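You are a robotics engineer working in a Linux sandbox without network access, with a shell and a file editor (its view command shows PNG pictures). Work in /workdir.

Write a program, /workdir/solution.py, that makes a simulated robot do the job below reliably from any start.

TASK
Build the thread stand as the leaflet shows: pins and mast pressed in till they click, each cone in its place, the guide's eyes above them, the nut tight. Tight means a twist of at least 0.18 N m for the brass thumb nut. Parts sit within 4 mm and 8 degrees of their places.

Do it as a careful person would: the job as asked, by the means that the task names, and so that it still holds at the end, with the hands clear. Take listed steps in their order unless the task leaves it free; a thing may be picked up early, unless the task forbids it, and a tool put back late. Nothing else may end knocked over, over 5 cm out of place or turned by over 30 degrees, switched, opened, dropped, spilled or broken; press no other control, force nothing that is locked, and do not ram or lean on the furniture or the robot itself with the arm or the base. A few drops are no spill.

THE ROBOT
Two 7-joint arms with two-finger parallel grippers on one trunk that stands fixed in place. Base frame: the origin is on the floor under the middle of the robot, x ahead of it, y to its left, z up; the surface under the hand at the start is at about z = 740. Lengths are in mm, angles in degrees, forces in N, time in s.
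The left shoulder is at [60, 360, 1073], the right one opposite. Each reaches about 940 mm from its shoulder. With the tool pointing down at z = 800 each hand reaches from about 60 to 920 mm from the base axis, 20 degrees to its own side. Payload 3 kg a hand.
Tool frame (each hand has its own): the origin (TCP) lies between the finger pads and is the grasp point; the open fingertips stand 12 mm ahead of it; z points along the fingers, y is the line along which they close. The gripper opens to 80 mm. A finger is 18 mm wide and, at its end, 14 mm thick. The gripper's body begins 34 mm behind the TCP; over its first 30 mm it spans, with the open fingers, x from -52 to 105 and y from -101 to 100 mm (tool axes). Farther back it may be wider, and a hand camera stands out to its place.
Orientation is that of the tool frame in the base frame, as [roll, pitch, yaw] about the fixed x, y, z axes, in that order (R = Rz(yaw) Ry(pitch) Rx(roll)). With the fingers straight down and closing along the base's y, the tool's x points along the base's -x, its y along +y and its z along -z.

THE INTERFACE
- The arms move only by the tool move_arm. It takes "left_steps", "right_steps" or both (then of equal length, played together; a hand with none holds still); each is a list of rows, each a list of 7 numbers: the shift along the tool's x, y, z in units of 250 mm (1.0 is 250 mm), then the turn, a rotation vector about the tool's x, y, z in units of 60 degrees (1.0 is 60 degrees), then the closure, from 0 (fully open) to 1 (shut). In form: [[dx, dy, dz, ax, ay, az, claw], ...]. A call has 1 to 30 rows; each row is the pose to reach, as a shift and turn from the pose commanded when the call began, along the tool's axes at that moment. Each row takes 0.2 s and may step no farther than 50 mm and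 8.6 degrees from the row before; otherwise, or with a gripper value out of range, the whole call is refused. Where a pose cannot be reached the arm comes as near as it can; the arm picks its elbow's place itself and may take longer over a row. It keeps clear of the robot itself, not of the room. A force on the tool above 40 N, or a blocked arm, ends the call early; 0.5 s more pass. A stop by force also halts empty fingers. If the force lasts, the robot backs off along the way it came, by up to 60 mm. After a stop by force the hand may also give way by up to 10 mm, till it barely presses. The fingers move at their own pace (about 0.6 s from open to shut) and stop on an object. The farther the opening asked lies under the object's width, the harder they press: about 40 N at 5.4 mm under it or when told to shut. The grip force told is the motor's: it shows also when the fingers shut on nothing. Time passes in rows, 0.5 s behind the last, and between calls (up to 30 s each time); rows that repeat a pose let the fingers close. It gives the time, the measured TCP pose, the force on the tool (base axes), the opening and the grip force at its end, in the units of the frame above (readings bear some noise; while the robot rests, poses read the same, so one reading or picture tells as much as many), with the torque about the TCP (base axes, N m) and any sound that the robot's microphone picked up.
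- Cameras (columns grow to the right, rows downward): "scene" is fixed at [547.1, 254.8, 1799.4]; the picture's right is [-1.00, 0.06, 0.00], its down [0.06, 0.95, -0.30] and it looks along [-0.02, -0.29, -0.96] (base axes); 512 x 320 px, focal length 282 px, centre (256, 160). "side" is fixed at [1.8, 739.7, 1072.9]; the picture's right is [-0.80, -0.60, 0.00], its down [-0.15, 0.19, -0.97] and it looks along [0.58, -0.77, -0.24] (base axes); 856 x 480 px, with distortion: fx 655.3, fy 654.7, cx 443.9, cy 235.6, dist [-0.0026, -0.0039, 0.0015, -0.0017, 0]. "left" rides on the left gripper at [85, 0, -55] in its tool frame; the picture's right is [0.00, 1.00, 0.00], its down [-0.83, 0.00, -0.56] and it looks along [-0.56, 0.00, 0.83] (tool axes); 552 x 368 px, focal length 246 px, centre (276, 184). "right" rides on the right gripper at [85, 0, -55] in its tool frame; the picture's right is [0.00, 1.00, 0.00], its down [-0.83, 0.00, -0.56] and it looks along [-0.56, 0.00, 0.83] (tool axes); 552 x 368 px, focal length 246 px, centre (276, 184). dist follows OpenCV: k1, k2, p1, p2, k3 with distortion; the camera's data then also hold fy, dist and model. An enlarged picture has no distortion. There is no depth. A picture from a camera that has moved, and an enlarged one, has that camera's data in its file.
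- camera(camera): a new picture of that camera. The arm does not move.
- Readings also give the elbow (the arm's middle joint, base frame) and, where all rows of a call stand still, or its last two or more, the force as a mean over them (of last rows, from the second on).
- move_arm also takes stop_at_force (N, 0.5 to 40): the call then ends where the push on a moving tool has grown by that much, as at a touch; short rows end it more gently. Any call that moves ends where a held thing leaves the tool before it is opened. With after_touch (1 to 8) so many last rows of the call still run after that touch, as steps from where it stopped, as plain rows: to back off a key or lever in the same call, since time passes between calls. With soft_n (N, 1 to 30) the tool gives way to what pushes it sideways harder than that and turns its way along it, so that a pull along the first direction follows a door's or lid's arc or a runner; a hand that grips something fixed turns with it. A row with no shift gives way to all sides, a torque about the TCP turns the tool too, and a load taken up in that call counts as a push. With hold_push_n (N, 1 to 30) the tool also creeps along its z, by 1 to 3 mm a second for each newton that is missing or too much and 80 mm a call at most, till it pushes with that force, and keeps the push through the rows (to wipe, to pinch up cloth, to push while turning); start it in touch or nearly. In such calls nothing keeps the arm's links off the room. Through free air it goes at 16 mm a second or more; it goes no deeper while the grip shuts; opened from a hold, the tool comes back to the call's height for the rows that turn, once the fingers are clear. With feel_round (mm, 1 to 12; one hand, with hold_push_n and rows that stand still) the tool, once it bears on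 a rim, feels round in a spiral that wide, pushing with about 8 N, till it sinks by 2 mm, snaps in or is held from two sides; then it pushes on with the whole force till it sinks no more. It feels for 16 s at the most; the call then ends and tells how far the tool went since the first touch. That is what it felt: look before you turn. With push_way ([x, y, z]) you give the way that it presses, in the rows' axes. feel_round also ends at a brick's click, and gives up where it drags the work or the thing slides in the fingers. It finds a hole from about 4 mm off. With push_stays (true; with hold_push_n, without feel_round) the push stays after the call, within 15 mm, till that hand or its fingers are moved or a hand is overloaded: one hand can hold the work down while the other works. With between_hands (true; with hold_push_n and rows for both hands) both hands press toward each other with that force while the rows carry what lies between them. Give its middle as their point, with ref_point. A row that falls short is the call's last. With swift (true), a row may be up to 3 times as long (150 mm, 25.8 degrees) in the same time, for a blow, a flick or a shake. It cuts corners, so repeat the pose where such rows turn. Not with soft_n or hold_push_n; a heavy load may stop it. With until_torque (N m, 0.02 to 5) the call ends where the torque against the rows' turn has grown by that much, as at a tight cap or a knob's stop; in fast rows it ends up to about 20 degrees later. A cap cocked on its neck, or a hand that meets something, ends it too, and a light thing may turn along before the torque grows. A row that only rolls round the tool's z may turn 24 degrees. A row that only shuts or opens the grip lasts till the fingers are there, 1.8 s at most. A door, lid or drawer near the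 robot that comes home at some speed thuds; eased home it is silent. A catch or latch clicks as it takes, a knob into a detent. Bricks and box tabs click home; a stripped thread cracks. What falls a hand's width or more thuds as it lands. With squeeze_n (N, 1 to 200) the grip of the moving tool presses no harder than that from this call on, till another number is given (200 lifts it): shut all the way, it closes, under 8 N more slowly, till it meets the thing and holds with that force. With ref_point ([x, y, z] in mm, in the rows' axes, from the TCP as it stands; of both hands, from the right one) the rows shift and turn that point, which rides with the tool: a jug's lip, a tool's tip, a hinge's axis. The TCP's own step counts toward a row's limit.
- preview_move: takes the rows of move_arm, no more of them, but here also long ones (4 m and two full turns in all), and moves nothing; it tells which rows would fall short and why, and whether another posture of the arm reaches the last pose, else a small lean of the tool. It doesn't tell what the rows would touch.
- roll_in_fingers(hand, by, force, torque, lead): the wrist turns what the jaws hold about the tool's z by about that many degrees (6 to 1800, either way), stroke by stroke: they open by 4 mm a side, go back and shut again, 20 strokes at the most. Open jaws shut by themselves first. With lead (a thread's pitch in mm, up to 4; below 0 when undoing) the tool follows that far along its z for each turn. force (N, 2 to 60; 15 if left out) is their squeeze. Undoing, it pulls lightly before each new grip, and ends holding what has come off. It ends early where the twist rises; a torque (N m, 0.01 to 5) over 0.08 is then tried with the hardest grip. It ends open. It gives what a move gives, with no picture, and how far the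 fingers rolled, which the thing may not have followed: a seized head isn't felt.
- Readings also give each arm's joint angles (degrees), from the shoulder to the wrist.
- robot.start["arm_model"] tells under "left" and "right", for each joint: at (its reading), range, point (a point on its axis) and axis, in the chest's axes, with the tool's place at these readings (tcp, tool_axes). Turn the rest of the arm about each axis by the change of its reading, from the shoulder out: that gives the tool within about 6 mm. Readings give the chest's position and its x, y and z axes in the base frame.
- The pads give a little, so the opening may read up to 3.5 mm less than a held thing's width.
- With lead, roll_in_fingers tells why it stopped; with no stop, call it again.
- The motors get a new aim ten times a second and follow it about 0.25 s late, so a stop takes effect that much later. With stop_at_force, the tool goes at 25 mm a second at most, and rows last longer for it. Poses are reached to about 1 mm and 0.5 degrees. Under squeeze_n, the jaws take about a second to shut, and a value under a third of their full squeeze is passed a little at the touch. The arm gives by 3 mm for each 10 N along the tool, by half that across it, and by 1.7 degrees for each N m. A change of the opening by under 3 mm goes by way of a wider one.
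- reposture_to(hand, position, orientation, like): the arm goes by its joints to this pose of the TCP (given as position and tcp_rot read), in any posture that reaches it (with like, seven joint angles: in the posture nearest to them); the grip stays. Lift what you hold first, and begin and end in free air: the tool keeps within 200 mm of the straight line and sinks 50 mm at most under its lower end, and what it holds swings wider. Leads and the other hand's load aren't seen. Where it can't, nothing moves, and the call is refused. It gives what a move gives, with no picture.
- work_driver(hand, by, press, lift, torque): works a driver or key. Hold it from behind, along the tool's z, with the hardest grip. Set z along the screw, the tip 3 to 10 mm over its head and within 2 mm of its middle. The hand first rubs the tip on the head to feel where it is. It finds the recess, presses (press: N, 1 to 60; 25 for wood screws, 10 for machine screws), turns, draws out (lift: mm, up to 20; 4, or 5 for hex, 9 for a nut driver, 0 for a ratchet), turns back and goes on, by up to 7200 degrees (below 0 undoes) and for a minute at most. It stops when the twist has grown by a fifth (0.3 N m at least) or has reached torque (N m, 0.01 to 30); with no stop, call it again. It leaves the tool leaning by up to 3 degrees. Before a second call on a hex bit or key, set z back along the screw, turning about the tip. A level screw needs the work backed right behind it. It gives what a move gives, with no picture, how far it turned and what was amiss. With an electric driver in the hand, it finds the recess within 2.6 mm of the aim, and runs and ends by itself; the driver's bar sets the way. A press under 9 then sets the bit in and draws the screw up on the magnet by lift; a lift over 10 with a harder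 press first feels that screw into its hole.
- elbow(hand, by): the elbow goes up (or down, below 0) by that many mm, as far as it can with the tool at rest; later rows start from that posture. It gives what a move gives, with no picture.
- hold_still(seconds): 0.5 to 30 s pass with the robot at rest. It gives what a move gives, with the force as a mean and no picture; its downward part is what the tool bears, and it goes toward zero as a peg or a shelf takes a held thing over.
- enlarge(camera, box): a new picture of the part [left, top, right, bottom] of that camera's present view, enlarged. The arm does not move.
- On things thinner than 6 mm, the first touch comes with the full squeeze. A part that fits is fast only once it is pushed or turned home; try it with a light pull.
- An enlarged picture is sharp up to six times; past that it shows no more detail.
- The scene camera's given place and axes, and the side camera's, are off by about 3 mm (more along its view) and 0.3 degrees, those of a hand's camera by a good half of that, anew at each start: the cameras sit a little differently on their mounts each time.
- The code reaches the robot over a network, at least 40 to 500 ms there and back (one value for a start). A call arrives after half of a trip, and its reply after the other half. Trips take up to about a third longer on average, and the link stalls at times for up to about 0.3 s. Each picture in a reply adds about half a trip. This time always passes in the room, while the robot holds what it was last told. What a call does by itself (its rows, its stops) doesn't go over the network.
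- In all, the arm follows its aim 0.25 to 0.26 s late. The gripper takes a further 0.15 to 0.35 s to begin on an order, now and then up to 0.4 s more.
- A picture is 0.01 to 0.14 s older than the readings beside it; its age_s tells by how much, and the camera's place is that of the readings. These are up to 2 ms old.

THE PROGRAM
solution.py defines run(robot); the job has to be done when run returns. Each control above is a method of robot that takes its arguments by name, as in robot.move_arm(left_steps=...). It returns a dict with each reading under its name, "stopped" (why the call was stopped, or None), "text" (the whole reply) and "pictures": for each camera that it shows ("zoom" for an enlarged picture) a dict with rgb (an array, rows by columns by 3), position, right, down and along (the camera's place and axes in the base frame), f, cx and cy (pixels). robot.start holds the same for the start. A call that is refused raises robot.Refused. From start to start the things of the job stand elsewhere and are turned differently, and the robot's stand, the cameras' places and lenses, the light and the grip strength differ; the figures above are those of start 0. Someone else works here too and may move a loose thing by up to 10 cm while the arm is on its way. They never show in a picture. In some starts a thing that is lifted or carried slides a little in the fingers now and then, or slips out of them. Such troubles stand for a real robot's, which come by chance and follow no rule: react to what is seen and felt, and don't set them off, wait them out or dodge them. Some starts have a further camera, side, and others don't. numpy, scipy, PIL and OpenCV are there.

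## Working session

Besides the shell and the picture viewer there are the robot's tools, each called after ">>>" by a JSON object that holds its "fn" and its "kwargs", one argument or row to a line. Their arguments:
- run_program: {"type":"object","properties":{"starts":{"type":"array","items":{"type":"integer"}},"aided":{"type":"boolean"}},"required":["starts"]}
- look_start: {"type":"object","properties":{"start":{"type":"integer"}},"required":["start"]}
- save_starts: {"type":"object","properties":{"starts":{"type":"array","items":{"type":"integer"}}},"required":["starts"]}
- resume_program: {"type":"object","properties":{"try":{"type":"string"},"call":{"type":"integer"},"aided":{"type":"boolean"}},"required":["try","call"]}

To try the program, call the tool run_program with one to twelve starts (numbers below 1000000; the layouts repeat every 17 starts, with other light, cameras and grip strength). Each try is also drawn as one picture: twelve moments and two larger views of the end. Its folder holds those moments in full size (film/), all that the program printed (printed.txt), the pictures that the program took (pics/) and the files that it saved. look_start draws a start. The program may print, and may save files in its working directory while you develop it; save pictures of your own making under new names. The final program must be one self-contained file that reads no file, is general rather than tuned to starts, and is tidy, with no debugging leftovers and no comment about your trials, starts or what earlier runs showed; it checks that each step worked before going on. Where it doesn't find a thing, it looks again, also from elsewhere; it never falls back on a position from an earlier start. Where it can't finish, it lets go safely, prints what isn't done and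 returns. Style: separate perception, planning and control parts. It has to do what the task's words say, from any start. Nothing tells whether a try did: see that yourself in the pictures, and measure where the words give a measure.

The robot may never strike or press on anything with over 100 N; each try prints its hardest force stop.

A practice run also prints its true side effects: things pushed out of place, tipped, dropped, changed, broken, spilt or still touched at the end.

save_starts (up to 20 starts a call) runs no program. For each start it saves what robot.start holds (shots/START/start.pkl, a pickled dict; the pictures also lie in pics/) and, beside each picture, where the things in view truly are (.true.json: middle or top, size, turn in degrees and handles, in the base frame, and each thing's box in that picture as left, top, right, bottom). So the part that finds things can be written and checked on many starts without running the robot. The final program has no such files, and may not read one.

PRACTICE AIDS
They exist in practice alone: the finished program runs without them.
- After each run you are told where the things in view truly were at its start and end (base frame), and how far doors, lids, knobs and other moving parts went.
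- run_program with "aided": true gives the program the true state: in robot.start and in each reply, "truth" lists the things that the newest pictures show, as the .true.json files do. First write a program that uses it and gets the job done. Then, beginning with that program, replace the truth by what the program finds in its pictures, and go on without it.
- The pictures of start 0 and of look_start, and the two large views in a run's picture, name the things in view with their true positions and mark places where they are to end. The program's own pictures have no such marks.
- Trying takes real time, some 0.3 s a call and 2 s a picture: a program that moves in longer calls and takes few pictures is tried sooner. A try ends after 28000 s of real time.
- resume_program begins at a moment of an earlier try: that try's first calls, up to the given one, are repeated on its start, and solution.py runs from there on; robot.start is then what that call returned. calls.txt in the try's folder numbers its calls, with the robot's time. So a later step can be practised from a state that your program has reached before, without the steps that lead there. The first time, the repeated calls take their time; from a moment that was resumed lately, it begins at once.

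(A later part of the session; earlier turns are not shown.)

```bash
cd /workdir && cat src/00_geometry.py src/10_shape.py src/15_parts.py
```

```text
"""Builds the thread stand of the leaflet with two arms and their hand cameras.

Parts of the program: geometry and part models, perception, planning, control, the job.
Lengths are in mm, angles in degrees, forces in N. A pose is a 4 x 4 matrix.
"""
import contextlib
import copy
import itertools
from dataclasses import dataclass, field
from functools import cache, cached_property, partial

import cv2
import numpy as np
from scipy import ndimage
from scipy.spatial import cKDTree
from scipy.spatial.transform import Rotation

# ======================================================================================
# Geometry
# ======================================================================================

X, Y, Z = np.eye(3)


def unit(v):
    v = np.asarray(v, float)
    return v / np.maximum(np.linalg.norm(v, axis=-1, keepdims=True), 1e-12)


def norm(v):
    return float(np.linalg.norm(v))


def pose(rotation=None, position=(0, 0, 0)):
    T = np.eye(4)
    if rotation is not None:
        T[:3, :3] = rotation
    T[:3, 3] = position
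    return T


def turn(axis, degrees):
    """The pose that turns about an axis through the origin."""
    return pose(cv2.Rodrigues(unit(axis) * np.radians(degrees))[0])


def shift(x=0.0, y=0.0, z=0.0):
    return pose(None, (x, y, z))


def raised(T, height):
    return shift(0, 0, height) @ T


def at_height(T, z):
    return raised(T, z - T[2, 3])


def inverse(T):
    return pose(T[:3, :3].T, -T[:3, :3].T @ T[:3, 3])


def apply(T, points):
    return np.asarray(points, float) @ T[:3, :3].T + T[:3, 3]


def around(point, reach):
    """Points on all sides of a point."""
    return point + reach * np.vstack([np.eye(3), -np.eye(3)])


def turn_vector(R):
    return Rotation.from_matrix(R[:3, :3]).as_rotvec(degrees=True)


def angle_between(a, b):
    return float(np.degrees(np.arccos(np.clip(unit(a) @ unit(b), -1, 1))))


def heading(v):
    return float(np.degrees(np.arctan2(v[1], v[0])))


def wrap(degrees, period=360.0):
    return (degrees + period / 2) % period - period / 2


def nudged(T, step, pivot):
    """T shifted by step[:3] and turned about the pivot by step[3:] (radians)."""
    R = cv2.Rodrigues(np.asarray(step[3:], float))[0]
    return pose(R @ T[:3, :3], R @ (T[:3, 3] - pivot) + pivot + step[:3])


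def swing(a, b):
    """The smallest turn that takes direction a to direction b."""
    axis = np.cross(a, b)
    if norm(axis) < 1e-9:
        axis = np.cross(a, X if abs(a[0]) < 0.9 else Y)
    return turn(axis, angle_between(a, b))


def aligned(T, axis):
    """The pose, turned about its origin so that its z lies along the axis."""
    return pose((swing(T[:3, 2], axis) @ T)[:3, :3], T[:3, 3])


def between(A, B, share):
    """The pose that share of the way from A to B."""
    step = np.radians(turn_vector(A[:3, :3].T @ B[:3, :3])) * share
    return pose(A[:3, :3] @ cv2.Rodrigues(step)[0], A[:3, 3] + share * (B[:3, 3] - A[:3, 3]))


def gap(A, B):
    """Distance and angle between two poses."""
    return norm(A[:3, 3] - B[:3, 3]), norm(turn_vector(A[:3, :3].T @ B[:3, :3]))


def _span(p, d, low, high):
    """The range of t in which p + t d lies between low and high."""
    d = np.where(np.abs(d) < 1e-9, 1e-9, d)
    a, b = (low - p) / d, (high - p) / d
    return np.minimum(a, b), np.maximum(a, b)


class Box:
    def __init__(self, xs, ys, zs):
        self.low, self.high = np.array([xs, ys, zs], float).T

    def distance(self, p):
        x, y, z = (np.maximum(self.low[k] - p[..., k], p[..., k] - self.high[k]) for k in range(3))
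        return np.sqrt(sum(np.maximum(d, 0) ** 2 for d in (x, y, z))) + np.minimum(np.maximum(np.maximum(x, y), z), 0)

    def blocks(self, p, d, skin):
        """Whether the lines from p to p + d pass through the box, deeper than skin."""
        a, b = _span(p, d, self.low + skin, self.high - skin)
        return np.maximum(a.max(-1), 0) < np.minimum(b.min(-1), 1)

    def surface(self, step):
        axes = [np.linspace(a, b, int(np.ceil((b - a) / step)) + 1) for a, b in zip(self.low, self.high)]
        p = np.stack(np.meshgrid(*axes), -1).reshape(-1, 3)
        return p[self.distance(p) > -1e-6]


class Frustum:
    """A solid round the z axis (or a parallel to it), of radius r0 at z0 and r1 at z1."""

    def __init__(self, z0, z1, r0, r1=None, centre=(0, 0)):
        self.z0, self.z1, self.r0 = z0, z1, r0
        self.r1 = r0 if r1 is None else r1
        self.slope = (self.r1 - r0) / (z1 - z0)
        self.centre = np.array(centre, float)

    def radius(self, z):
        return self.r0 + self.slope * (np.clip(z, self.z0, self.z1) - self.z0)

    def distance(self, p):
        z = p[..., 2]
        out = np.hypot(p[..., 0] - self.centre[0], p[..., 1] - self.centre[1]) - self.radius(z)
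        up = np.maximum(self.z0 - z, z - self.z1)
        return np.hypot(np.maximum(out, 0), np.maximum(up, 0)) + np.minimum(np.maximum(out, up), 0)

    def blocks(self, p, d, skin):
        t0, t1 = _span(p[..., 2], d[..., 2], self.z0 + skin, self.z1 - skin)
        t0, t1 = np.maximum(t0, 0), np.minimum(t1, 1)
        q, e = p[..., :2] - self.centre, d[..., :2]
        r, dr = self.r0 - skin + self.slope * (p[..., 2] - self.z0), self.slope * d[..., 2]
        a, b, c = (e * e).sum(-1) - dr * dr, (q * e).sum(-1) - r * dr, (q * q).sum(-1) - r * r
        nearest = np.clip(-b / np.where(np.abs(a) < 1e-9, 1e-9, a), t0, np.maximum(t0, t1))
        return (t0 < t1) & (np.min([(a * t + 2 * b) * t + c for t in (t0, t1, nearest)], 0) < 0)

    def surface(self, step):
        levels = [(z, self.radius(z)) for z in np.linspace(self.z0, self.z1, int(np.ceil((self.z1 - self.z0) / step)) + 1)]
        levels += [(z, r) for z, rim in (levels[0], levels[-1]) for r in np.arange(0, rim - step / 2, step)]
        return np.vstack([ring(z, r, self.centre, max(6, int(2 * np.pi * r / step)))[0] for z, r in levels])

    def outline(self, eye, step):
        """Points and directions of the two lines at which the mantle turns away from the eye."""
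        e = eye[:2] - self.centre
        reach = (self.r0 + self.slope * (eye[2] - self.z0)) / max(norm(e), 1e-6)
        if abs(reach) >= 0.995:
            return np.zeros((0, 3)), np.zeros((0, 3))
        lines = []
        for side in (-1, 1):
            a = np.arctan2(e[1], e[0]) + side * np.arccos(reach)
            way = np.array([np.cos(a), np.sin(a)])
            lines.append(segment([*(self.centre + self.r0 * way), self.z0], [*(self.centre + self.r1 * way), self.z1], step))
        return joined(lines)


class Leaning:
    """Another solid, at a pose."""

    def __init__(self, solid, T):
        self.solid, self.T, self.back = solid, T, inverse(T)

    def distance(self, p):
        return self.solid.distance(apply(self.back, p))

    def blocks(self, p, d, skin):
        return self.solid.blocks(apply(self.back, p), d @ self.T[:3, :3], skin)

    def surface(self, step):
        return apply(self.T, self.solid.surface(step))


def ring(z, r, centre=(0, 0), count=36):
    """Points and directions of a level circle."""
    a = (np.arange(count) + 0.5) * 2 * np.pi / count
    c, s = np.cos(a), np.sin(a)
    return np.c_[centre[0] + r * c, centre[1] + r * s, np.full(count, float(z))], np.c_[-s, c, 0 * a]


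def segment(a, b, step):
    a, b = np.array(a, float), np.array(b, float)
    count = max(2, int(round(norm(b - a) / step)))
    share = (np.arange(count)[:, None] + 0.5) / count
    return a + share * (b - a), np.tile(unit(b - a), (count, 1))


def rectangle(xs, ys, z, step, corner=0.0):
    """Points and directions of a level rectangle, without its corners."""
    (x0, x1), (y0, y1), c = xs, ys, corner
    return joined([segment((x0 + c, y, z), (x1 - c, y, z), step) for y in ys]
                  + [segment((x, y0 + c, z), (x, y1 - c, z), step) for x in xs])


def joined(lines):
    return np.vstack([p for p, _ in lines]), np.vstack([t for _, t in lines])



class Shape:
    """A rigid thing: solids for hiding and for clearance, and the edges that pictures show."""

    def __init__(self, solids, lines=(), mantles=(), step=3.0):
        self.solids, self.mantles, self.step = list(solids), list(mantles), step
        self.lines = joined(lines) if len(lines) else (np.zeros((0, 3)), np.zeros((0, 3)))
        rough = self.surface(8.0)
        self.middle = (rough.min(0) + rough.max(0)) / 2
        self.radius = float(np.linalg.norm(rough - self.middle, axis=1).max())

    @cached_property
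    def points(self):
        return self.surface(max(4.0, self.radius / 25))

    @cached_property
    def corners(self):
        """Few points, which include the outermost."""
        return np.vstack([s.surface(1e3 if isinstance(s, Box) else 12.0) for s in self.solids])

    @cached_property
    def core(self):
        """A few points that lie well inside, the innermost first."""
        points = np.random.default_rng(0).uniform(self.points.min(0), self.points.max(0), (2000, 3))
        points = points[self.distance(points) < -2][:30]
        return points[np.argsort(np.linalg.norm(points - self.middle, axis=1))]

    def surface(self, step):
        points = np.vstack([s.surface(step) for s in self.solids])
        return points[self.distance(points) > -0.5]

    def distance(self, points):
        return np.min([s.distance(points) for s in self.solids], 0)

    def hides(self, points, eye, skin=0.3):
        return np.any([s.blocks(points, eye - points, skin) for s in self.solids], 0)

    def edges(self, eye):
        """Points and directions of the edges that are seen from the eye."""
        points, ways = joined([self.lines] + [m.outline(eye, self.step) for m in self.mantles])
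        seen = ~self.hides(points, eye)
        return points[seen], ways[seen]


# ======================================================================================
# The parts. Each has its origin in the middle of its underside and z up, as when built in.
# ======================================================================================


def turned(profile, rings, step=3.0):
    """A round shape from (z, radius) corners; rings are the (z, radius) of its circular edges."""
    solids = [Frustum(z0, z1, r0, r1) for (z0, r0), (z1, r1) in zip(profile, profile[1:]) if z1 > z0]
    lines = [ring(z, r, count=max(12, int(2 * np.pi * r / step))) for z, r in rings]
    return Shape(solids, lines, [s for s in solids if s.z1 - s.z0 > 1.5 * step], step)


def box_edges(box, step, upright_step):
    (x0, y0, z0), (x1, y1, z1) = box.low, box.high
    return [rectangle((x0, x1), (y0, y1), z, step) for z in (z0, z1)] + [
        segment((x, y, z0), (x, y, z1), upright_step) for x in (x0, x1) for y in (y0, y1)]


def square(half, z, step, y=0.0):
    return rectangle((-half, half), (y - half, y + half), z, step)


MAT_SIZE, MAT_THICKNESS, MAT_GRID = np.array([370.0, 720.0]), 9.0, 10.0
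MAT = Shape([Box((-185, 185), (-360, 360), (-MAT_THICKNESS, 0))], [rectangle((-185, 185), (-360, 360), 0, 12)])

BOSSES = [(-80, -22), (0, -22), (80, -22)]      # left to right, with the mast behind
SOCKET, PLATE_TOP = (0, 42), 18.0
BASE = Shape(
    [Box((-125, 125), (-48.5, 48.5), (0, 18)), Box((-111, 111), (-62.5, 62.5), (0, 18)), Box((-13, 13), (29, 55), (18, 42.5))]
    + [Frustum(0, 18, 14, centre=(x, y)) for x in (-111, 111) for y in (-48.5, 48.5)]
    + [Frustum(18, 29, 12, centre=c) for c in BOSSES],
    [rectangle((-125, 125), (-62.5, 62.5), z, 8, corner=14) for z in (0, 17.5)]
    + [ring(z, r, c, n) for c in BOSSES for z, r, n in ((30, 11.8, 24), (30, 5.1, 16), (29, 4.1, 12))]
    + [square(half, z, 3, 42) for half, z in ((12.8, 44), (7.7, 44), (6.2, 42.5))])

PIN = turned([(0, 4), (92, 4), (97, 3.5), (100, 2.3)], [(0, 3.8), (92, 4), (100, 2.2)], 1.5)
PIN_TIP = ring(96, 1.0, count=8)[0]
PAST_PIN = [turned([(z, 4), (z + 22, 4)], [], 1.5) for z in (-30, 108)]     # where a pin's edges must not run on
DISC = turned([(0, 28), (8, 28)], [(0, 28), (8, 27.8), (8, 4.8), (0, 4.8)], 4.0)
INSERT = turned([(0, 15.3), (36, 12.4), (38, 10.5)], [(0.3, 15.2), (38, 10.7), (38, 4.6), (0, 4.6)])
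CONE = turned([(0, 21.5), (10, 21.2), (10, 24), (13, 28), (89, 19.8), (92, 16), (92, 10.5), (102, 9.6)],
              [(0, 21.5), (0, 18.5), (12.5, 27.8), (89.5, 19.5), (102, 9.6), (102, 6.7)], 4.0)
NUT = turned([(0, 6.5), (5, 6.5), (5, 14), (14, 14)], [(0, 6.5), (0, 3.1), (5, 13.8), (14, 13.6), (14, 3.1)], 2.5)

_BAR, _TENON, _STUD = Box((-6, 6), (-6, 6), (1.5, 260)), Box((-4, 4), (-4, 4), (260, 269)), Frustum(270, 281, 2.9)
_HEAD_EDGES = box_edges(_TENON, 2, 2) + [ring(282, 2.2, count=12)]
MAST = Shape([_BAR, _TENON, _STUD], box_edges(_BAR, 2, 12) + _HEAD_EDGES, [_STUD], 1.5)
MAST_HEAD = Shape(MAST.solids, _HEAD_EDGES[1:], [_STUD], 1.5)

EYES = [(x, -64) for x in (-80, 0, 80)]
GUIDE = Shape(
    [Box((-11, 11), (-11, 11), (0, 10)), Box((-7, 7), (-56, -11), (0, 10)), Box((-95, 95), (-72, -56), (0, 10))],
    [line for z in (0, 10) for line in (
        rectangle((-95, 95), (-72, -56), z, 6), square(11, z, 3), square(4.6, z, 2),
        segment((-7, -56, z), (-7, -11, z), 5), segment((7, -56, z), (7, -11, z), 5),
        *(ring(z, r, c, 12) for c in EYES for r in (5.8, 3.5)))])

_BLOCK = Box((-20, 20), (-60, 60), (0, 30))
BLOCK = Shape([_BLOCK], box_edges(_BLOCK, 5, 5))
BLOCK_HOLES = [(0, y, 5) for y in (-40, 0, 40)]
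CRADLE_HEIGHT = 14.0


# The leaflet is a board that stands on its lower edge, along x, and leans back toward y.
_LEAN = raised(turn(X, -29), 4)


def on_leaflet(*spots):
    return apply(_LEAN, [(x, 0, up) for x, up in spots])


LEAFLET = Shape([Leaning(Box((-210, 210), (0, 8), (-2, 305)), _LEAN)], [segment(*on_leaflet(a, b), 5) for a, b in (
    [((-210, -2), (210, -2)), ((125, 46), (196, 46)), ((125, 82), (196, 82))]
    + [((x, 7), (x, 140)) for x in (-121, -40, 41, 121)] + [((x, 46), (x, 82)) for x in (125, 196)])])
LEAFLET_INK = on_leaflet((-194, 124), (-112, 128), (-33, 124), (-185, 22), (-163, 19), (-140, 17), (-105, 22), (-82, 19), (-58, 17),
                         (-30, 30), (-5, 26), (20, 20), (50, 40), (75, 34), (105, 31), (58, 58), (97, 50),
                         (131, 75), (147, 75), (175, 75), (190, 75), (150, 53), (172, 53))
LEAFLET_PAPER = on_leaflet((-185, 80), (-140, 80), (-100, 72), (-55, 70), (-20, 55), (20, 60), (20, 90), (-20, 95), (55, 90), (112, 78),
                           (60, 18), (100, 14), (135, 32), (160, 32), (185, 32), (135, 96), (160, 96), (185, 96))

CAMERA = pose(np.array([[0, 1, 0], [-0.8267, 0, -0.5626], [-0.5626, 0, 0.8267]]).T, (85, 0, -55))
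FINGERTIP = 12.5
PALM = Shape([Box((-18, 18), (-101, 101), (-46, -34)), Box((-28, 28), (-101, 101), (-105, -46)), Box((-52, -28), (-24, 24), (-81, -45)),
              Box((81, 105), (-14, 14), (-80, -52)), Box((28, 84), (-14, 14), (-96, -70)), Frustum(-260, -105, 50)])


@cache
def fingers(opening):
    half = opening / 2
    return Shape([Box((-x, x), sorted((side * (half + y0), side * (half + y1))), zs)
                  for side in (-1, 1) for x, y0, y1, zs in ((9, 0, 15, (-5, FINGERTIP)), (10.5, 7, 26, (-34, -5)))])


@dataclass(frozen=True, eq=False)
class Kind:
    name: str
    shape: Shape
    tint: str
    symmetry: float     # the turn round its z after which it looks the same; 0 if it is round
    tilts: tuple = (0,)     # how far it may lean when loose
    falls: tuple = ()   # how far else it may lean after a fall
    rests: tuple = ()   # the tilts at which it may be left on the mat, the handiest first
    grain: int = 1      # how coarsely it may be searched for
    shiny: bool = False

    def is_level(self, T):
        """Whether the part at that pose stands or lies level."""
        return np.abs(T[2, :3] if self.symmetry else T[2, 2]).max() > 0.9995 or self.shape is PIN and abs(T[2, 2]) < 0.03


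KINDS = {kind.name: kind for kind in (
    Kind("base", BASE, "dark", 360, grain=3),
    Kind("block", BLOCK, "wood", 180),
    Kind("pin", PIN, "grey", 0, (90,), (0, 83, 74, 55), (90,), shiny=True),
    Kind("disc", DISC, "pale", 0, (0, 18), (40, 65, 90), (0,)),
    Kind("insert", INSERT, "pale", 0, (0, 95, 22, 180), (60, 125, 155), (0, 95)),
    *(Kind(f"{colour} cone", CONE, colour, 0, (0, 96, 52, 20, 74), (118,), (0, 96)) for colour in ("red", "yellow", "blue")),
    Kind("mast", MAST, "pale", 90, (90,), (0, 85, 76, 62), (90,), grain=2, shiny=True),
    Kind("guide", GUIDE, "dark", 360, (0,), (10, 30, 60), (0,), grain=2),
    Kind("nut", NUT, "yellow", 0, (0, 45, 180, 20, 90), (68, 115, 140, 160), (0, 90)),
    Kind("leaflet", LEAFLET, "pale", 360))}
```

```bash
cd /workdir && cat src/20_edges.py src/30_mat.py
```

```text
# ======================================================================================
# Perception: pictures, and the fit of a model's edges to them
# ======================================================================================


@dataclass
class Calibration:
    """What a camera's pictures need to be corrected by."""
    mount: np.ndarray = field(default_factory=lambda: np.eye(4))    # on the camera's side
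    frame: np.ndarray = field(default_factory=lambda: np.eye(4))    # on the base's side
    level: float = 100.0                                            # how bright the mat's green is


class View:
    """A picture with its camera. blockers are (pose, shape) pairs that may hide things.

    doubt is how far the camera may be off, as the working hand reckons places.
    """

    def __init__(self, picture, calibration=Calibration(), blockers=(), doubt=0.25):
        axes = np.c_[picture["right"], picture["down"], picture["along"]]
        u, _, v = np.linalg.svd(axes)
        self.told = pose(u @ v, picture["position"])
        self.camera, self.level = calibration.frame @ self.told @ calibration.mount, calibration.level
        self.f, self.centre = float(picture["f"]), np.array([picture["cx"], picture["cy"]], float)
        self.rgb = np.asarray(picture["rgb"], np.uint8)
        self.blockers, self.doubt = list(blockers), doubt
        self._nearness = {}

    @cached_property
    def tints(self):
        """Masks of the pixels of each colour."""
        r, g, b = np.moveaxis(cv2.GaussianBlur(self.rgb.astype(np.float32), (0, 0), 1.0) + 2, -1, 0)
        r, b = r / g, b / g
        green = (r < 0.82) & (b < 0.97) & (b > 0.55)
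        grey = (r > 0.84) & (r < 1.12) & (b > 0.78) & (b < 1.15)
        return {"green": green, "red": (r > 1.9) & (b < 0.55 * r), "blue": (b > 1.3) & (r < 0.9),
                "yellow": (b < 0.52) & (r > 0.9) & (r < 1.7), "wood": (r > 1.1) & (r < 1.6) & (b > 0.45) & (b < 0.82),
                "grey": grey, "dark": grey & (g < 1.25 * self.level), "pale": grey & (g > 0.7 * self.level),
                "bright": ((r > 1.4) | (b < 0.55)) & (g > 15)}

    @cached_property
    def tone(self):
        """The picture as edges are looked for in it: evened in contrast, and without the mat's grid."""
        tone = np.sqrt(self.rgb.astype(np.float32) + 12)
        mat = cv2.erode(cv2.morphologyEx(self.tints["green"].astype(np.float32), cv2.MORPH_CLOSE, np.ones((3, 3))), np.ones((3, 3)))
        plain = cv2.GaussianBlur(tone * mat[..., None], (0, 0), 4) / (cv2.GaussianBlur(mat, (0, 0), 4)[..., None] + 1e-6)
        inside = np.clip(cv2.distanceTransform(mat.astype(np.uint8), cv2.DIST_L2, 3) / 3, 0, 1)[..., None]
        return cv2.GaussianBlur(tone + inside * (plain - tone), (0, 0), 0.7)

    def nearness(self, grain):
        """For each pixel and each of eight directions, how strong an edge runs that way close by, from 0 to 255."""
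        if grain not in self._nearness:
            disc = cv2.getStructuringElement(cv2.MORPH_ELLIPSE, (4 * grain - 1,) * 2)
            self._nearness[grain] = np.stack([cv2.GaussianBlur(cv2.dilate(layer, disc), (0, 0), 0.8 * grain) for layer in self._edge_layers()], -1)
        return self._nearness[grain]

    def _edge_layers(self):
        gx, gy = (cv2.Sobel(self.tone, cv2.CV_32F, *d) / 8 for d in ((1, 0), (0, 1)))
        xx, yy, xy = (cv2.GaussianBlur((a * b).sum(-1), (0, 0), 0.8) for a, b in ((gx, gx), (gy, gy), (gx, gy)))
        strength, across = np.maximum(np.sqrt(np.hypot(xx - yy, 2 * xy)) - 0.04, 0), np.arctan2(2 * xy, xx - yy)
        strength /= strength + 0.12
        return [(255 * strength * np.exp(4 * (-np.cos(across - k * np.pi / 4) - 1))).astype(np.uint8) for k in range(8)]

    def behind(self, blockers):
        """The same view with further blockers."""
        view = copy.copy(self)
        view.tone, view.tints, view.blockers = self.tone, self.tints, self.blockers + blockers
        return view

    @property
    def eye(self):
        return self.camera[:3, 3]

    def local(self, points):
        return (np.asarray(points, float) - self.eye) @ self.camera[:3, :3]

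    def project(self, points):
        q = self.local(points)
        return self.centre + self.f * q[..., :2] / np.maximum(q[..., 2:], 1e-3)

    def scale(self, point):
        """Pixels per mm at that point."""
        return self.f / max(self.local(point)[2], 1.0)

    def ray(self, pixels):
        q = (np.asarray(pixels, float) - self.centre) / self.f
        return unit(np.concatenate([q, np.ones_like(q[..., :1])], -1) @ self.camera[:3, :3].T)

    def at_height(self, pixels, z):
        d = self.ray(pixels)
        return self.eye + d * ((z - self.eye[2]) / np.minimum(d[..., 2:], -1e-3))

    def frames(self, points, border=2):
        u = self.project(points)
        return ((u > border) & (u < np.array(self.rgb.shape[1::-1]) - border)).all(-1)

    def shows(self, points, border=2):
        """Whether the points lie in the picture, with no blocker before them."""
        return self.frames(points, border) & unhidden(points, self.eye, self.blockers)

    def read(self, image, points):
        """The image's values at the pixels that show the points."""
        u = np.clip(self.project(points), 0, np.array(image.shape[1::-1]) - 1).astype(int)
        return image[u[..., 1], u[..., 0]]

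    def pixels(self, places, points):
        """Rows and columns of the points, shifted to each of the places, and whether they lie in the picture."""
        a, b = self.local(places).astype(np.float32), (points @ self.camera[:3, :3]).astype(np.float32)
        scale = np.float32(self.f) / np.maximum(a[:, 2:] + b[:, 2], 1)
        u, v = (((a[:, k:k + 1] + b[:, k]) * scale + np.float32(self.centre[k])).astype(np.int32) for k in (0, 1))
        inside = (u > 0) & (u < self.rgb.shape[1]) & (v > 0) & (v < self.rgb.shape[0])
        return v * inside, u * inside, inside

    def has(self, tint, points):
        return self.read(self.tints[tint], points)


def unhidden(points, eye, blockers):
    seen = np.ones(np.shape(points)[:-1], bool)
    for T, shape in blockers:
        middle, lines = apply(T, shape.middle) - eye, points - eye
        share = np.clip(lines @ middle / (lines * lines).sum(-1), 0, 1)
        close = seen & (np.linalg.norm(share[..., None] * lines - middle, axis=-1) < shape.radius)
        if close.any():
            back = inverse(T)
            seen[close] = ~shape.hides(apply(back, points[close]), apply(back, eye), skin=-0.3)
    return seen


def sample(image, pixels):
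    """The image's values at these places; pixel i covers i to i + 1."""
    u = (np.asarray(pixels) - 0.5).astype(np.float32)
    flat = u.reshape(-1, 2)
    count = len(flat)
    flat = np.vstack([flat, np.zeros((-count % 1024, 2), np.float32)]).reshape(-1, 1024, 2)
    values = cv2.remap(image, flat[..., 0], flat[..., 1], cv2.INTER_LINEAR, borderMode=cv2.BORDER_REPLICATE)
    return values.reshape(-1, *image.shape[2:])[:count].reshape(u.shape[:-1] + image.shape[2:])


class EdgeSearch:
    """The edges that a view shows across the model's edges, up to reach pixels away."""

    def __init__(self, shape, T, view, reach, pivot):
        points, ways = shape.edges(apply(inverse(T), view.eye))
        points, ways = apply(T, points), ways @ T[:3, :3].T
        self.expected = len(points)
        seen = view.shows(points)
        points, ways = points[seen], ways[seen]
        self.points, self.count, self.weights = points, len(points), np.zeros(0)
        if not self.count:
            return
        u = view.project(points)
        along = unit(view.project(points + 0.1 * ways) - u)
        self.weights = np.linalg.norm(np.cross(ways, unit(points - view.eye)), axis=1)
        across = np.c_[-along[:, 1], along[:, 0]]
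        self.offsets = np.arange(-np.ceil(reach) - 2, np.ceil(reach) + 2.1, 1.0)
        line = u[:, None] + self.offsets[:, None] * across[:, None]
        strips = [sample(view.tone, line + s * along[:, None]) for s in (-1.5, 0, 1.5)]
        steep = np.linalg.norm(np.gradient(sum(strips) / 3, axis=1), axis=-1)
        slant = np.linalg.norm(strips[2] - strips[0], axis=-1) / 3
        left, middle, right = steep[:, :-2], steep[:, 1:-1], steep[:, 2:]
        strength = np.maximum(middle - 1.2 * slant[:, 1:-1] - 0.04, 0) * ((middle > left) & (middle >= right))
        self.strength = strength / (strength + 0.15)
        self.places = self.offsets[1:-1] + np.clip((left - right) / (2 * np.minimum(left - 2 * middle + right, -1e-9)), -0.5, 0.5)
        q = view.local(points)
        inward = -(across * q[:, :2]).sum(1) / q[:, 2]
        g = (np.c_[across, inward] * (view.f / q[:, 2:])) @ view.camera[:3, :3].T
        self.jacobian = np.c_[g, np.cross(points - pivot, g)]

    def pull(self, step, blur):
        """Normal equations that draw the model, moved by step, to the edges near it."""
        miss = self.places - (self.jacobian @ step)[:, None]
        share = self.strength * np.exp(-0.5 * (miss / blur) ** 2)
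        share /= share.sum(1, keepdims=True) + 0.15
        weighted = self.jacobian.T * self.weights * min(1.0, 25 / self.weights.sum()) / blur ** 2
        return (weighted * share.sum(1)) @ self.jacobian, weighted @ (share * miss).sum(1)

    def support(self, blur):
        return (self.strength * np.exp(-0.5 * (self.places / blur) ** 2)).max(1)


@dataclass
class Fit:
    T: np.ndarray
    score: float            # share of the model's visible edges that the pictures bear out
    seen: float             # share of its edges that lie in the pictures, unhidden
    firmness: np.ndarray    # information matrix of a shift and a turn about the shape's middle
    rating: float = 0.0


def prior(shift_sigma, turn_sigma, axes=np.eye(3), lever=(0, 0, 0)):
    """An information matrix from standard deviations along and about these axes.

    The shift is that of the point which lies by lever off the shape's middle.
    """
    weights = 1 / np.r_[np.broadcast_to(shift_sigma, 3), np.radians(np.broadcast_to(turn_sigma, 3))] ** 2
    change = np.kron(np.eye(2), axes[:3, :3].T) @ at_lever(lever)
    return change.T @ np.diag(weights) @ change


def at_lever(lever):
    """The matrix that tells a shift and turn for a point that lies by lever off the pivot."""
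    return np.block([[np.eye(3), np.cross(lever, np.eye(3))], [np.zeros((3, 3)), np.eye(3)]])


def difference(T, T0, shape):
    """The step, about the shape's middle, that leads from T0 to T."""
    return np.r_[apply(T, shape.middle) - apply(T0, shape.middle), np.radians(turn_vector(T[:3, :3] @ T0[:3, :3].T))]


def fit_edges(shape, T0, views, reach, belief, finest=0.3):
    """The pose near T0 at which the shape's edges lie on those of the views.

    reach is how far off T0 may be; belief is the information matrix that holds it to T0.
    """
    scales = [v.scale(apply(T0, shape.middle)) for v in views]
    finest = max(finest, 0.8 / max(scales))
    rounds = int(np.ceil(np.log(max(reach / 2 / finest, 1)) / np.log(1.7)))
    T, firmness = T0, np.zeros((6, 6))
    for blur in [*np.geomspace(max(reach / 2, finest), finest, rounds + 1), finest]:
        pivot, blurs = apply(T, shape.middle), np.maximum(blur * np.array(scales), 0.8)
        searches = [(EdgeSearch(shape, T, v, 2.5 * b + 1, pivot), b) for v, b in zip(views, blurs)]
        if not any(s.count for s, _ in searches):
            return Fit(T0, 0.0, 0.0, firmness)
        step, off = np.zeros(6), difference(T, T0, shape)
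        for _ in range(5):
            pulls = [s.pull(step, b) for s, b in searches if s.count]
            firmness = sum(h for h, _ in pulls)
            step = step + np.linalg.solve(firmness + belief, sum(g for _, g in pulls) - belief @ (off + step))
        T = nudged(T, step, pivot)
    return Fit(T, *edge_score(shape, T, views), firmness)


def edge_score(shape, T, views):
    blurs = [max(1.2, 0.5 * v.scale(apply(T, shape.middle))) for v in views]
    searches = [EdgeSearch(shape, T, v, 2.5 * blur, T[:3, 3]) for v, blur in zip(views, blurs)]
    support = sum(s.support(blur) @ s.weights for s, blur in zip(searches, blurs) if s.count)
    return support / (sum(s.weights.sum() for s in searches) + 4), sum(s.count for s in searches) / max(sum(s.expected for s in searches), 1)


# ======================================================================================
# Perception: the mat, whose grid also tells how the hand cameras sit on their mounts
# ======================================================================================

TABLE_HEIGHT = 740.0


def find_mat(views):
    """The pose of the mat's top that covers most of what is green in the views, or None."""
    step = 5.0
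    grid = np.stack(np.meshgrid(np.arange(0, 1200, step), np.arange(-900, 900, step), TABLE_HEIGHT + MAT_THICKNESS, indexing="ij"), -1)[:, :, 0]
    green = np.any([v.shows(grid) & v.has("green", grid) for v in views], 0)
    cover = cv2.blur(green.astype(np.float32), tuple((MAT_SIZE[::-1] / step).astype(int)))
    if cover.max() < 0.25:
        return None
    return shift(*grid[cover > cover.max() - 0.002].mean(0))


def grid_marks(view, mat):
    """Where the view shows the lines of the mat's grid: pixels, and the mat's axis across each."""
    i, j = (a.ravel() for a in np.meshgrid(np.arange(-17, 17), np.arange(-34, 34)))
    points = np.vstack([np.c_[i, j + 0.5, 0 * i], np.c_[i + 0.5, j, 0 * i]]) * MAT_GRID
    across, along = np.repeat([X, Y], len(i), 0), np.repeat([Y, X], len(i), 0)
    seen = view.shows(apply(mat, points), 15)
    points, across, along = points[seen], across[seen], along[seen]
    if len(points) < 50:
        return np.zeros((0, 2)), np.zeros((0, 3))
    offsets = np.arange(-7, 7.01, 0.25)
    patch = points[:, None, None] + offsets[:, None, None] * across[:, None, None] + np.arange(-2, 2.1)[:, None] * along[:, None, None]
    patch = apply(mat, patch)
    profile = sample(view.rgb.astype(np.float32).sum(-1), view.project(patch)).mean(-1)
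    ridge = -ndimage.gaussian_filter1d(profile / profile.mean(1, keepdims=True), 2.0, axis=1, order=2, mode="nearest")
    top = np.where(np.abs(offsets) <= 5, ridge, -1).argmax(1)
    a, b, c = (ridge[np.arange(len(top)), top + k] for k in (-1, 0, 1))
    off = offsets[top] + 0.25 * np.clip((a - c) / (2 * np.minimum(a - 2 * b + c, -1e-9)), -0.5, 0.5)
    good = view.has("green", patch).all((1, 2)) & (b > 0.002) & (b >= np.maximum(a, c))
    return view.project(apply(mat, points + off[:, None] * across))[good], across[good]


def calibrate(pictures, mat):
    """A hand camera's calibration, from pictures of the grid in order of growing turn."""
    mount, marks = np.eye(4), []
    stiffness = np.diag(np.r_[np.diag(prior(2.0, 0.25)), np.diag(prior([20, 20, 3], [0.2, 0.2, 3]))])
    for picture in pictures:
        view = View(picture, Calibration(mount))
        marks.append((view, *grid_marks(view, mat)))
        for spread in (None, 1.5, 0.7, 0.3, 0.3):
            rows, misses, weights = zip(*(_grid_misses(*mark, mount, mat, spread) for mark in marks))
            J, miss, weight = np.vstack(rows), np.concatenate(misses), np.concatenate(weights)
            off = np.r_[mount[:3, 3], np.radians(turn_vector(mount)), np.zeros(6)]
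            step = -np.linalg.solve((J.T * weight) @ J + stiffness, J.T @ (weight * miss) + stiffness @ off)
            mount, mat = mount @ nudged(np.eye(4), step[:6], np.zeros(3)), nudged(mat, step[6:], mat[:3, 3])
    greens = np.concatenate([view.rgb[view.tints["green"], 1] for view, _, _ in marks])
    return Calibration(mount, shift(0, 0, TABLE_HEIGHT + MAT_THICKNESS - mat[2, 3]), float(np.median(greens)))


def _grid_misses(view, pixels, across, mount, mat, spread):
    """How far the marks lie off the grid, how that changes with the mount and the mat, and their weights.

    With no spread, all marks of the view are taken to lie about equally far off.
    """
    view.camera = view.told @ mount
    normal, ways, rays = mat[:3, 2], across @ mat[:3, :3].T, view.ray(pixels)
    points = view.eye + rays * ((mat[:3, 3] - view.eye) @ normal / (rays @ normal))[:, None]
    miss = wrap(((points - mat[:3, 3]) * ways).sum(1), MAT_GRID)
    common = np.angle(np.exp(2j * np.pi * miss / MAT_GRID) @ across) * MAT_GRID / (2 * np.pi) @ across.T
    if spread is None:
        miss = common + wrap(miss - common, MAT_GRID)
    weight = 0.3 / (1 + (miss / spread if spread else miss - common) ** 2) ** 2
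    w = ways - normal * ((ways * rays).sum(1) / (rays @ normal))[:, None]
    R = view.camera[:3, :3]
    return np.c_[w @ R, np.cross(points - view.eye, w) @ R, -w, -np.cross(points - mat[:3, 3], w)], miss, weight
```

```bash
cd /workdir && cat src/35_search.py src/40_scene.py
```

```text
# ======================================================================================
# Perception: the search for a part anywhere on the table
# ======================================================================================

SURE, LIKELY = 0.45, 0.3        # ratings of a fit


class Floor:
    """The table's top, with the mat and the base's plate on it: layers with a pose, half sizes, a corner radius and a top."""

    def __init__(self, mat):
        self.mat = mat
        self.layers = [(inverse(mat), MAT_SIZE / 2, 3.0, mat[2, 3])]

    def set_plate(self, base):
        self.layers[1:] = [(inverse(base), np.array([125, 62.5]), 14.0, base[2, 3] + PLATE_TOP)]

    def height(self, points, margin=0.0):
        height = np.full(np.shape(points)[:-1], TABLE_HEIGHT)
        for back, half, corner, top in self.layers:
            x, y = (np.maximum(np.abs(points @ back[k, :3] + back[k, 3]) - half[k] - margin + corner, 0) for k in (0, 1))
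            height[x * x + y * y < corner ** 2] = top
        return height

    def depth(self, shape, T):
        """How deep the shape lies in the floor; below 0 if it hangs over it."""
        points = apply(T, shape.points)
        return (self.height(points, -2.5) - points[:, 2]).max()

    def resting(self, shape, T):
        return raised(T, self.depth(shape, T))

    def places(self, step, near=None, radius=0.0):
        """Points all over the floor, or round a place."""
        grid = apply(self.mat, np.stack(np.meshgrid(np.arange(-240, 400, step), np.arange(-620, 620, step), 0), -1).reshape(-1, 3))
        if near is not None:
            grid = grid[np.linalg.norm(grid[:, :2] - near[:2], axis=1) < radius]
        grid[:, 2] = self.height(grid)
        return grid


def attitudes(kind, tilt):
    """The ways in which a part may lie at that tilt, as poses with its lowest point at 0 and its core above the origin."""
    period = 360 if tilt % 180 else kind.symmetry
    lever = kind.shape.radius * (1 if kind.symmetry else np.sin(np.radians(tilt)))
    count = max(1, int(period * max(lever, 15) / (400 * kind.grain)))
    rolls = range(0, 360, 45) if tilt and kind.symmetry == 360 else [0]
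    poses = [turn(Z, yaw) @ turn(Y, tilt) @ turn(Z, roll) for yaw in np.arange(count) * period / count for roll in rolls]
    return [shift(*-apply(T, kind.shape.core[0])[:2], -apply(T, kind.shape.points)[:, 2].min()) @ T for T in poses]


def tinted_points(kind, T):
    """Points of the part that show its colour. An upright pin mirrors the floor, all but its tip."""
    return apply(T, PIN_TIP if kind.shape is PIN and T[2, 2] > 0.9 else kind.shape.core)


def tint_share(kind, T, places, views):
    """For the part at T shifted to each place, the share of it that has its colour in the pictures."""
    hits, counts = np.zeros((2, len(places)))
    for view in views:
        rows, columns, inside = view.pixels(places, tinted_points(kind, T))
        hits += (view.tints[kind.tint][rows, columns] & inside).sum(1)
        counts += inside.sum(1)
    return hits / (counts + 3)


def edge_share(shape, grain, T, places, views):
    """For the shape at T shifted to each of these close places, the share of its edges that lie near edges of the pictures."""
    middle, shares = places.mean(0), [np.zeros(len(places))] * 2
    for view in views:
        if not view.frames(middle + apply(T, shape.core), -50).any():
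            continue
        points, ways = shape.edges(apply(inverse(T), view.eye - middle))
        every = max(1, len(points) // 60)
        points, ways = apply(T, points[::every]), ways[::every] @ T[:3, :3].T
        along = view.project(middle + points + 0.1 * ways) - view.project(middle + points)
        layers = np.round(np.arctan2(along[:, 1], along[:, 0]) * 8 / np.pi).astype(int) % 8
        rows, columns, inside = view.pixels(places, points)
        shares.append((view.nearness(grain)[rows, columns, layers] * inside).sum(1) / np.maximum(inside.sum(1), 0.7 * len(points) + 1))
    return np.sort(shares, 0)[-2:].T @ [0.35, 0.65]


def guesses(kind, tilt, places, views, count):
    """The poses, far enough apart, at which the part at that tilt fits the pictures best."""
    poses, found = attitudes(kind, tilt), []
    places = places[_promising(kind, tinted_points(kind, poses[0])[:1], places, views)]
    for T in poses:
        tinted = places[tint_share(kind, T, places, views) > 0.5]
        tiles = np.floor(tinted[:, :2] / (100 * kind.grain)) @ [1, 1000]
        for tile in np.unique(tiles):
            some = tinted[tiles == tile]
            shares = edge_share(kind.shape, kind.grain, T, some, views)
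            if kind.shape is PIN:
                shares -= np.max([edge_share(past, kind.grain, T, some, views) for past in PAST_PIN], 0)
            found += [(shares[i], shift(*some[i]) @ T) for i in np.argsort(-shares)[:12]]
    chosen = []
    for _, T in sorted(found, key=lambda f: -f[0])[:1500]:
        if len(chosen) < count and not any(alike(kind, T, other) for other in chosen):
            chosen.append(T)
    return chosen


def _promising(kind, core, places, views):
    """Whether the part's colour, and edges close by, show at each place in most pictures."""
    votes = np.zeros(len(places))
    for view in views:
        rows, columns, inside = view.pixels(places, core)
        size = int(2 * min(kind.shape.radius, 60)) | 1
        busy = cv2.blur(view.nearness(1).max(-1), (size, size)) > 25
        tinted = cv2.dilate(view.tints[kind.tint].astype(np.uint8), np.ones((11, 11))) > 0
        votes += (inside * np.where((busy & tinted)[rows, columns], 1.0, -0.9))[:, 0]
    return votes > 0


def alike(kind, A, B):
    axis = 0 if kind.symmetry == 360 else 2
    return (norm(apply(A, kind.shape.middle) - apply(B, kind.shape.middle)) < 10 * kind.grain
            and angle_between(A[:3, axis], B[:3, axis]) < 1500 * kind.grain / (kind.shape.radius + 25))


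def rating(kind, fit, views):
    """How sure it is that the pictures show the part at the fit's pose, from 0 to 1."""
    core = apply(fit.T, kind.shape.core)
    tints = np.concatenate([v.has(kind.tint, core)[v.shows(core)] for v in views])
    tinted = kind.shiny or min(1.0, tints.sum() / (0.7 * len(tints) + 1))
    return fit.score * tinted * min(1.0, 0.6 + 0.3 * fit.seen * len(views))


def best_fit(kind, poses, views, reach, belief):
    """The best of the fits that begin at these poses."""
    fits = [fit_edges(kind.shape, T, views, reach, belief) for T in poses]
    for fit in fits:
        fit.rating = rating(kind, fit, views)
    return max(fits, key=lambda fit: fit.rating)


def end_for_end(shape, T):
    return T @ shift(0, 0, 2 * shape.middle[2]) @ turn(Y, 180)


def pin_ends(T, views):
    """A lying pin's pose, slid and turned end for end as its ends show, and how plainly they do, from 0 to 1.

    Along its axis the look changes at the foot, where the matt tip begins, and at the tip.
    """
    zs, changes, counts = np.arange(-30, 131), np.zeros(155), np.zeros(155)
    for view in views:
        strip = apply(T, zs[:, None] * Z)[:, None] + np.linspace(-3, 3, 7)[:, None] * unit(np.cross(T[:3, 2], T[:3, 3] - view.eye))
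        tones, shown = ndimage.uniform_filter1d(sample(view.tone, view.project(strip)), 3, axis=0), view.shows(strip).all(1)
        changes += (shown[6:] & shown[:-6]) * np.linalg.norm(tones[6:] - tones[:-6], axis=(1, 2))
        counts += shown[6:] & shown[:-6]
    options = []
    for A, way in ((T, 1), (end_for_end(PIN, T), -1)):
        steps = (changes / np.maximum(counts, 1))[::way]
        for slide in range(-15, 16):
            foot, neck, tip = steps[27 + slide + np.array([0, 92, 100])]
            shaft = np.median(steps[37 + slide:110 + slide])
            options.append((foot + neck + tip, A @ shift(0, 0, slide), min(foot, max(neck, tip)) / (shaft + 0.5)))
    _, T, plainness = max(options, key=lambda option: option[0])
    return T, float(np.clip((plainness - 1) / 1.5, 0, 1))


def with_ends(kind, fit, views):
    """The fit, with the ends of a lying pin or mast in their places; they count little among its edges."""
    lying = fit.T[2, 2] < 0.9
    if lying and kind.shape is PIN:
        fit.T, plainness = pin_ends(fit.T, views)
        fit.rating = (fit.rating + 0.1) * (0.45 + 0.55 * plainness)
    elif lying and kind.shape is MAST and fit.rating > LIKELY:
        fits = [best_fit(kind, [T @ shift(0, 0, along) for along in range(-32, 33, 8)], views, 5, prior([5, 5, 0.5], [0.3, 0.3, 2]))
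                for T in (fit.T, end_for_end(MAST, fit.T))]
        return max(fits, key=lambda fit: fit.rating + edge_score(MAST_HEAD, fit.T, views)[0])
    return fit


def refined(kind, T, floor, views, level, reach):
    """The fit that begins at T, of a part that is level or of one that may lean in any way."""
    if level:
        return with_ends(kind, best_fit(kind, [T], views, reach, prior([reach, reach, 0.3], [0.2, 0.2, 8])), views)
    fit = best_fit(kind, [T], views, reach, prior(reach, 10))
    if floor.depth(kind.shape, fit.T) > -5:
        fit = best_fit(kind, [floor.resting(kind.shape, fit.T)], views, 3, prior([5, 5, 1], 8))
    fit = with_ends(kind, fit, views)
    fit.rating -= 0.03
    return fit


def search(kind, tilt, floor, places, views, count):
    """Fits of the part, at about that tilt, to the places that look most like it."""
    fits = []
    for T in guesses(kind, tilt, places, views, count):
        showing = [v for v in views if v.shows(apply(T, kind.shape.core), -10).any()]
        if showing:
            fits.append(refined(kind, T, floor, showing, kind.is_level(T), 5 * kind.grain))
            fits[-1].rating -= 0.05 * (tilt in kind.falls)
    return fits


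def find_leaflet(floor, views):
    """The pose behind the mat at which the leaflet's print suits the pictures best, or None."""
    places = floor.places(5.0)
    places = places[places[:, 0] > floor.mat[0, 3] + MAT_SIZE[0] / 2 + 5]
    views = [v for v in views if v.shows(places).any()]
    inks = [1 - np.clip(grey / np.percentile(grey, 85), 0, 1) for grey in (cv2.GaussianBlur(v.rgb.mean(-1), (0, 0), 2.5) for v in views)]

    def darkness(points):
        shown = [v.pixels(places, points) for v in views]
        counts = sum(inside for _, _, inside in shown)
        means = sum(ink[rows, columns] * inside for ink, (rows, columns, inside) in zip(inks, shown)) / np.maximum(counts, 1)
        return means.sum(1) / np.maximum((counts > 0).sum(1), 0.8 * len(points))

    turns = [turn(Z, yaw - 90) for yaw in range(-30, 31, 2)]
    contrasts = np.array([darkness(apply(T, LEAFLET_INK)) - darkness(apply(T, LEAFLET_PAPER)) for T in turns])
    yaw, place = np.unravel_index(contrasts.argmax(), contrasts.shape)
    if contrasts.max() < 0.4:
        return None
    return fit_edges(LEAFLET, shift(*places[place]) @ turns[yaw], views, 4, prior([4, 4, 0.2], [0.1, 0.1, 1])).T


# ======================================================================================
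# Perception: what is known of the table
# ======================================================================================


@dataclass(eq=False)
class Thing:
    kind: Kind
    T: np.ndarray
    rating: float = 1.0
    built_in: bool = False
    detours: int = 0            # how often it has been set down elsewhere
    reviews: int = 0            # how often it has been missed and then found where it was

    @property
    def shape(self):
        return self.kind.shape

    @property
    def middle(self):
        return apply(self.T, self.shape.middle)


class Scene:
    def __init__(self, mat):
        self.floor = Floor(mat)
        self.things = []
        self.phantoms = []      # things that were looked for in vain where they seemed to be
        self.clutter = np.zeros((0, 3))

    @property
    def base(self):
        return self.all("base")[0]

    def loose(self, name):
        return [thing for thing in self.all(name) if not thing.built_in]

    def all(self, name):
        return [thing for thing in self.things if thing.kind.name == name]

    def blockers(self, but=()):
        return [(thing.T, thing.shape) for thing in self.things if thing not in but]

    def taken(self, points, depth=0.0):
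        """Whether the points lie inside a known thing."""
        inside = np.zeros(len(points), bool)
        for thing in self.things:
            close = np.linalg.norm(points - thing.middle, axis=1) < thing.shape.radius - min(depth, 0)
            inside[close] |= thing.shape.distance(apply(inverse(thing.T), points[close])) < -depth
        return inside

    def can_hold(self, kind, T):
        """Whether a part could be there: not in the floor or in a known thing, and not in the air."""
        depth = self.floor.depth(kind.shape, T)
        borne = depth > -5 or self.without(self.all("leaflet")).taken(apply(T, kind.shape.points), -5).any()
        return (borne and depth < 5 or kind.symmetry) and self.taken(apply(T, kind.shape.core), -1).mean() < 0.2

    def without(self, things):
        scene = copy.copy(self)
        scene.things = [thing for thing in self.things if thing not in things]
        return scene

    def move_base(self, T):
        """Sets the base's pose, and with it that of all that is built in."""
        change = T @ inverse(self.base.T)
        for thing in self.things:
            if thing.built_in:
                thing.T = change @ thing.T
        self.floor.set_plate(T)

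    def confirms(self, thing, views, proof=None):
        """Whether the views bear the thing's pose out, with the rating asked as proof; with none asked, also if they can't tell."""
        views = [view.behind(self.blockers(but=[thing])) for view in views]
        views = [view for view in views if view.shows(apply(thing.T, thing.shape.core)).mean() > (0.5 if proof else 0.9)]
        if not views:
            return not proof
        fit = best_fit(thing.kind, [thing.T], views, 3, resting_estimate(thing, 2.0).belief)
        if fit.rating > SURE and not thing.built_in:
            thing.T, thing.rating = fit.T, fit.rating
        return fit.rating > (proof or 0.8 * LIKELY)

    def candidates(self, kind, views, places, count, fallen):
        """Things of that kind that the views seem to show at these places and that are not known, the likelier first.

        After a fall a thing may lean in more ways, and lie on others.
        """
        views = [view.behind(self.blockers()) for view in views]
        places = places[np.any([view.shows(places + 25 * Z, -30) for view in views], 0)] if views else places[:0]
        lifts = [CRADLE_HEIGHT, 0] if kind.shape is MAST else [0, CRADLE_HEIGHT, 2 * CRADLE_HEIGHT] if fallen and kind.falls else [0]
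        trust = lambda fit: fit.rating - 0.2 * sum(other.kind is kind and alike(kind, fit.T, other.T) for other in self.phantoms)
        for lift in lifts:
            free = places[~self.taken(places + (5 + lift) * Z)] + lift * Z
            if lift and kind.shape is not MAST:
                free = free[self.without(self.all("leaflet")).taken(free, -min(kind.shape.radius, 40))]
            fits = [fit for tilt in kind.tilts + kind.falls * fallen for fit in search(kind, tilt, self.floor, free, views, 5 + count)]
            for fit in sorted(fits, key=trust, reverse=True):
                if trust(fit) > LIKELY and self.can_hold(kind, fit.T):
                    yield Thing(kind, fit.T, trust(fit))

    def add(self, thing):
        self.things.append(thing)
        if thing.shape is BASE:
            thing.built_in = True
            self.move_base(thing.T)

    def find_in_block(self, views):
        """Adds the pins that stand in the block's holes."""
        for block, hole in itertools.product(self.all("block"), BLOCK_HOLES):
            pin = Thing(KINDS["pin"], block.T @ shift(*hole))
            if not self.taken(pin.middle[None], -2).any() and self.confirms(pin, views, 0.8 * LIKELY):
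                self.add(pin)

    def find_base(self, views):
        """Looks for the base, with what is built in, round its last place."""
        floor = Floor(self.floor.mat)
        fits = search(KINDS["base"], 0, floor, floor.places(12.0, self.base.middle, 140), views, 8)
        fit = max(fits, key=lambda fit: fit.rating, default=None)
        if fit and fit.rating > LIKELY:
            self.move_base(fit.T)

    def find_clutter(self, views):
        """Fills, as heaps, the room above the table that shows bright colours in every view and is no known thing."""
        places = self.floor.places(8.0)
        points = np.vstack([places + height * Z for height in np.arange(4, 110, 8)])
        votes = np.zeros((2, len(points)))
        for view in views:
            index = np.flatnonzero(view.shows(points))
            bright = cv2.morphologyEx(view.tints["bright"].astype(np.uint8), cv2.MORPH_CLOSE, np.ones((21, 21))) > 0
            known = np.zeros(bright.shape, np.uint8)
            for thing in self.things:
                if thing.kind.name != "leaflet":
                    cv2.fillConvexPoly(known, cv2.convexHull(view.project(apply(thing.T, thing.shape.points)).clip(-2000, 2000).astype(np.int32)), 1)
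            unknown = cv2.morphologyEx((bright & (cv2.dilate(known, np.ones((9, 9))) == 0)).astype(np.uint8), cv2.MORPH_OPEN, np.ones((25, 25)))
            votes[0, index] += view.read(unknown, points[index])
            votes[1, index] += ~view.read(bright | (known > 0), points[index])
        full = (votes[0] > 0) & (votes[1] == 0) & ~self.taken(points, -8)
        bare = ~full.reshape(-1, len(places))[:3].any(0)
        from_rim = cKDTree(places[bare, :2]).query(points[:, :2])[0]
        self.clutter = points[full & (from_rim > 1) & (points[:, 2] < TABLE_HEIGHT + 35 + 1.5 * from_rim)]
```

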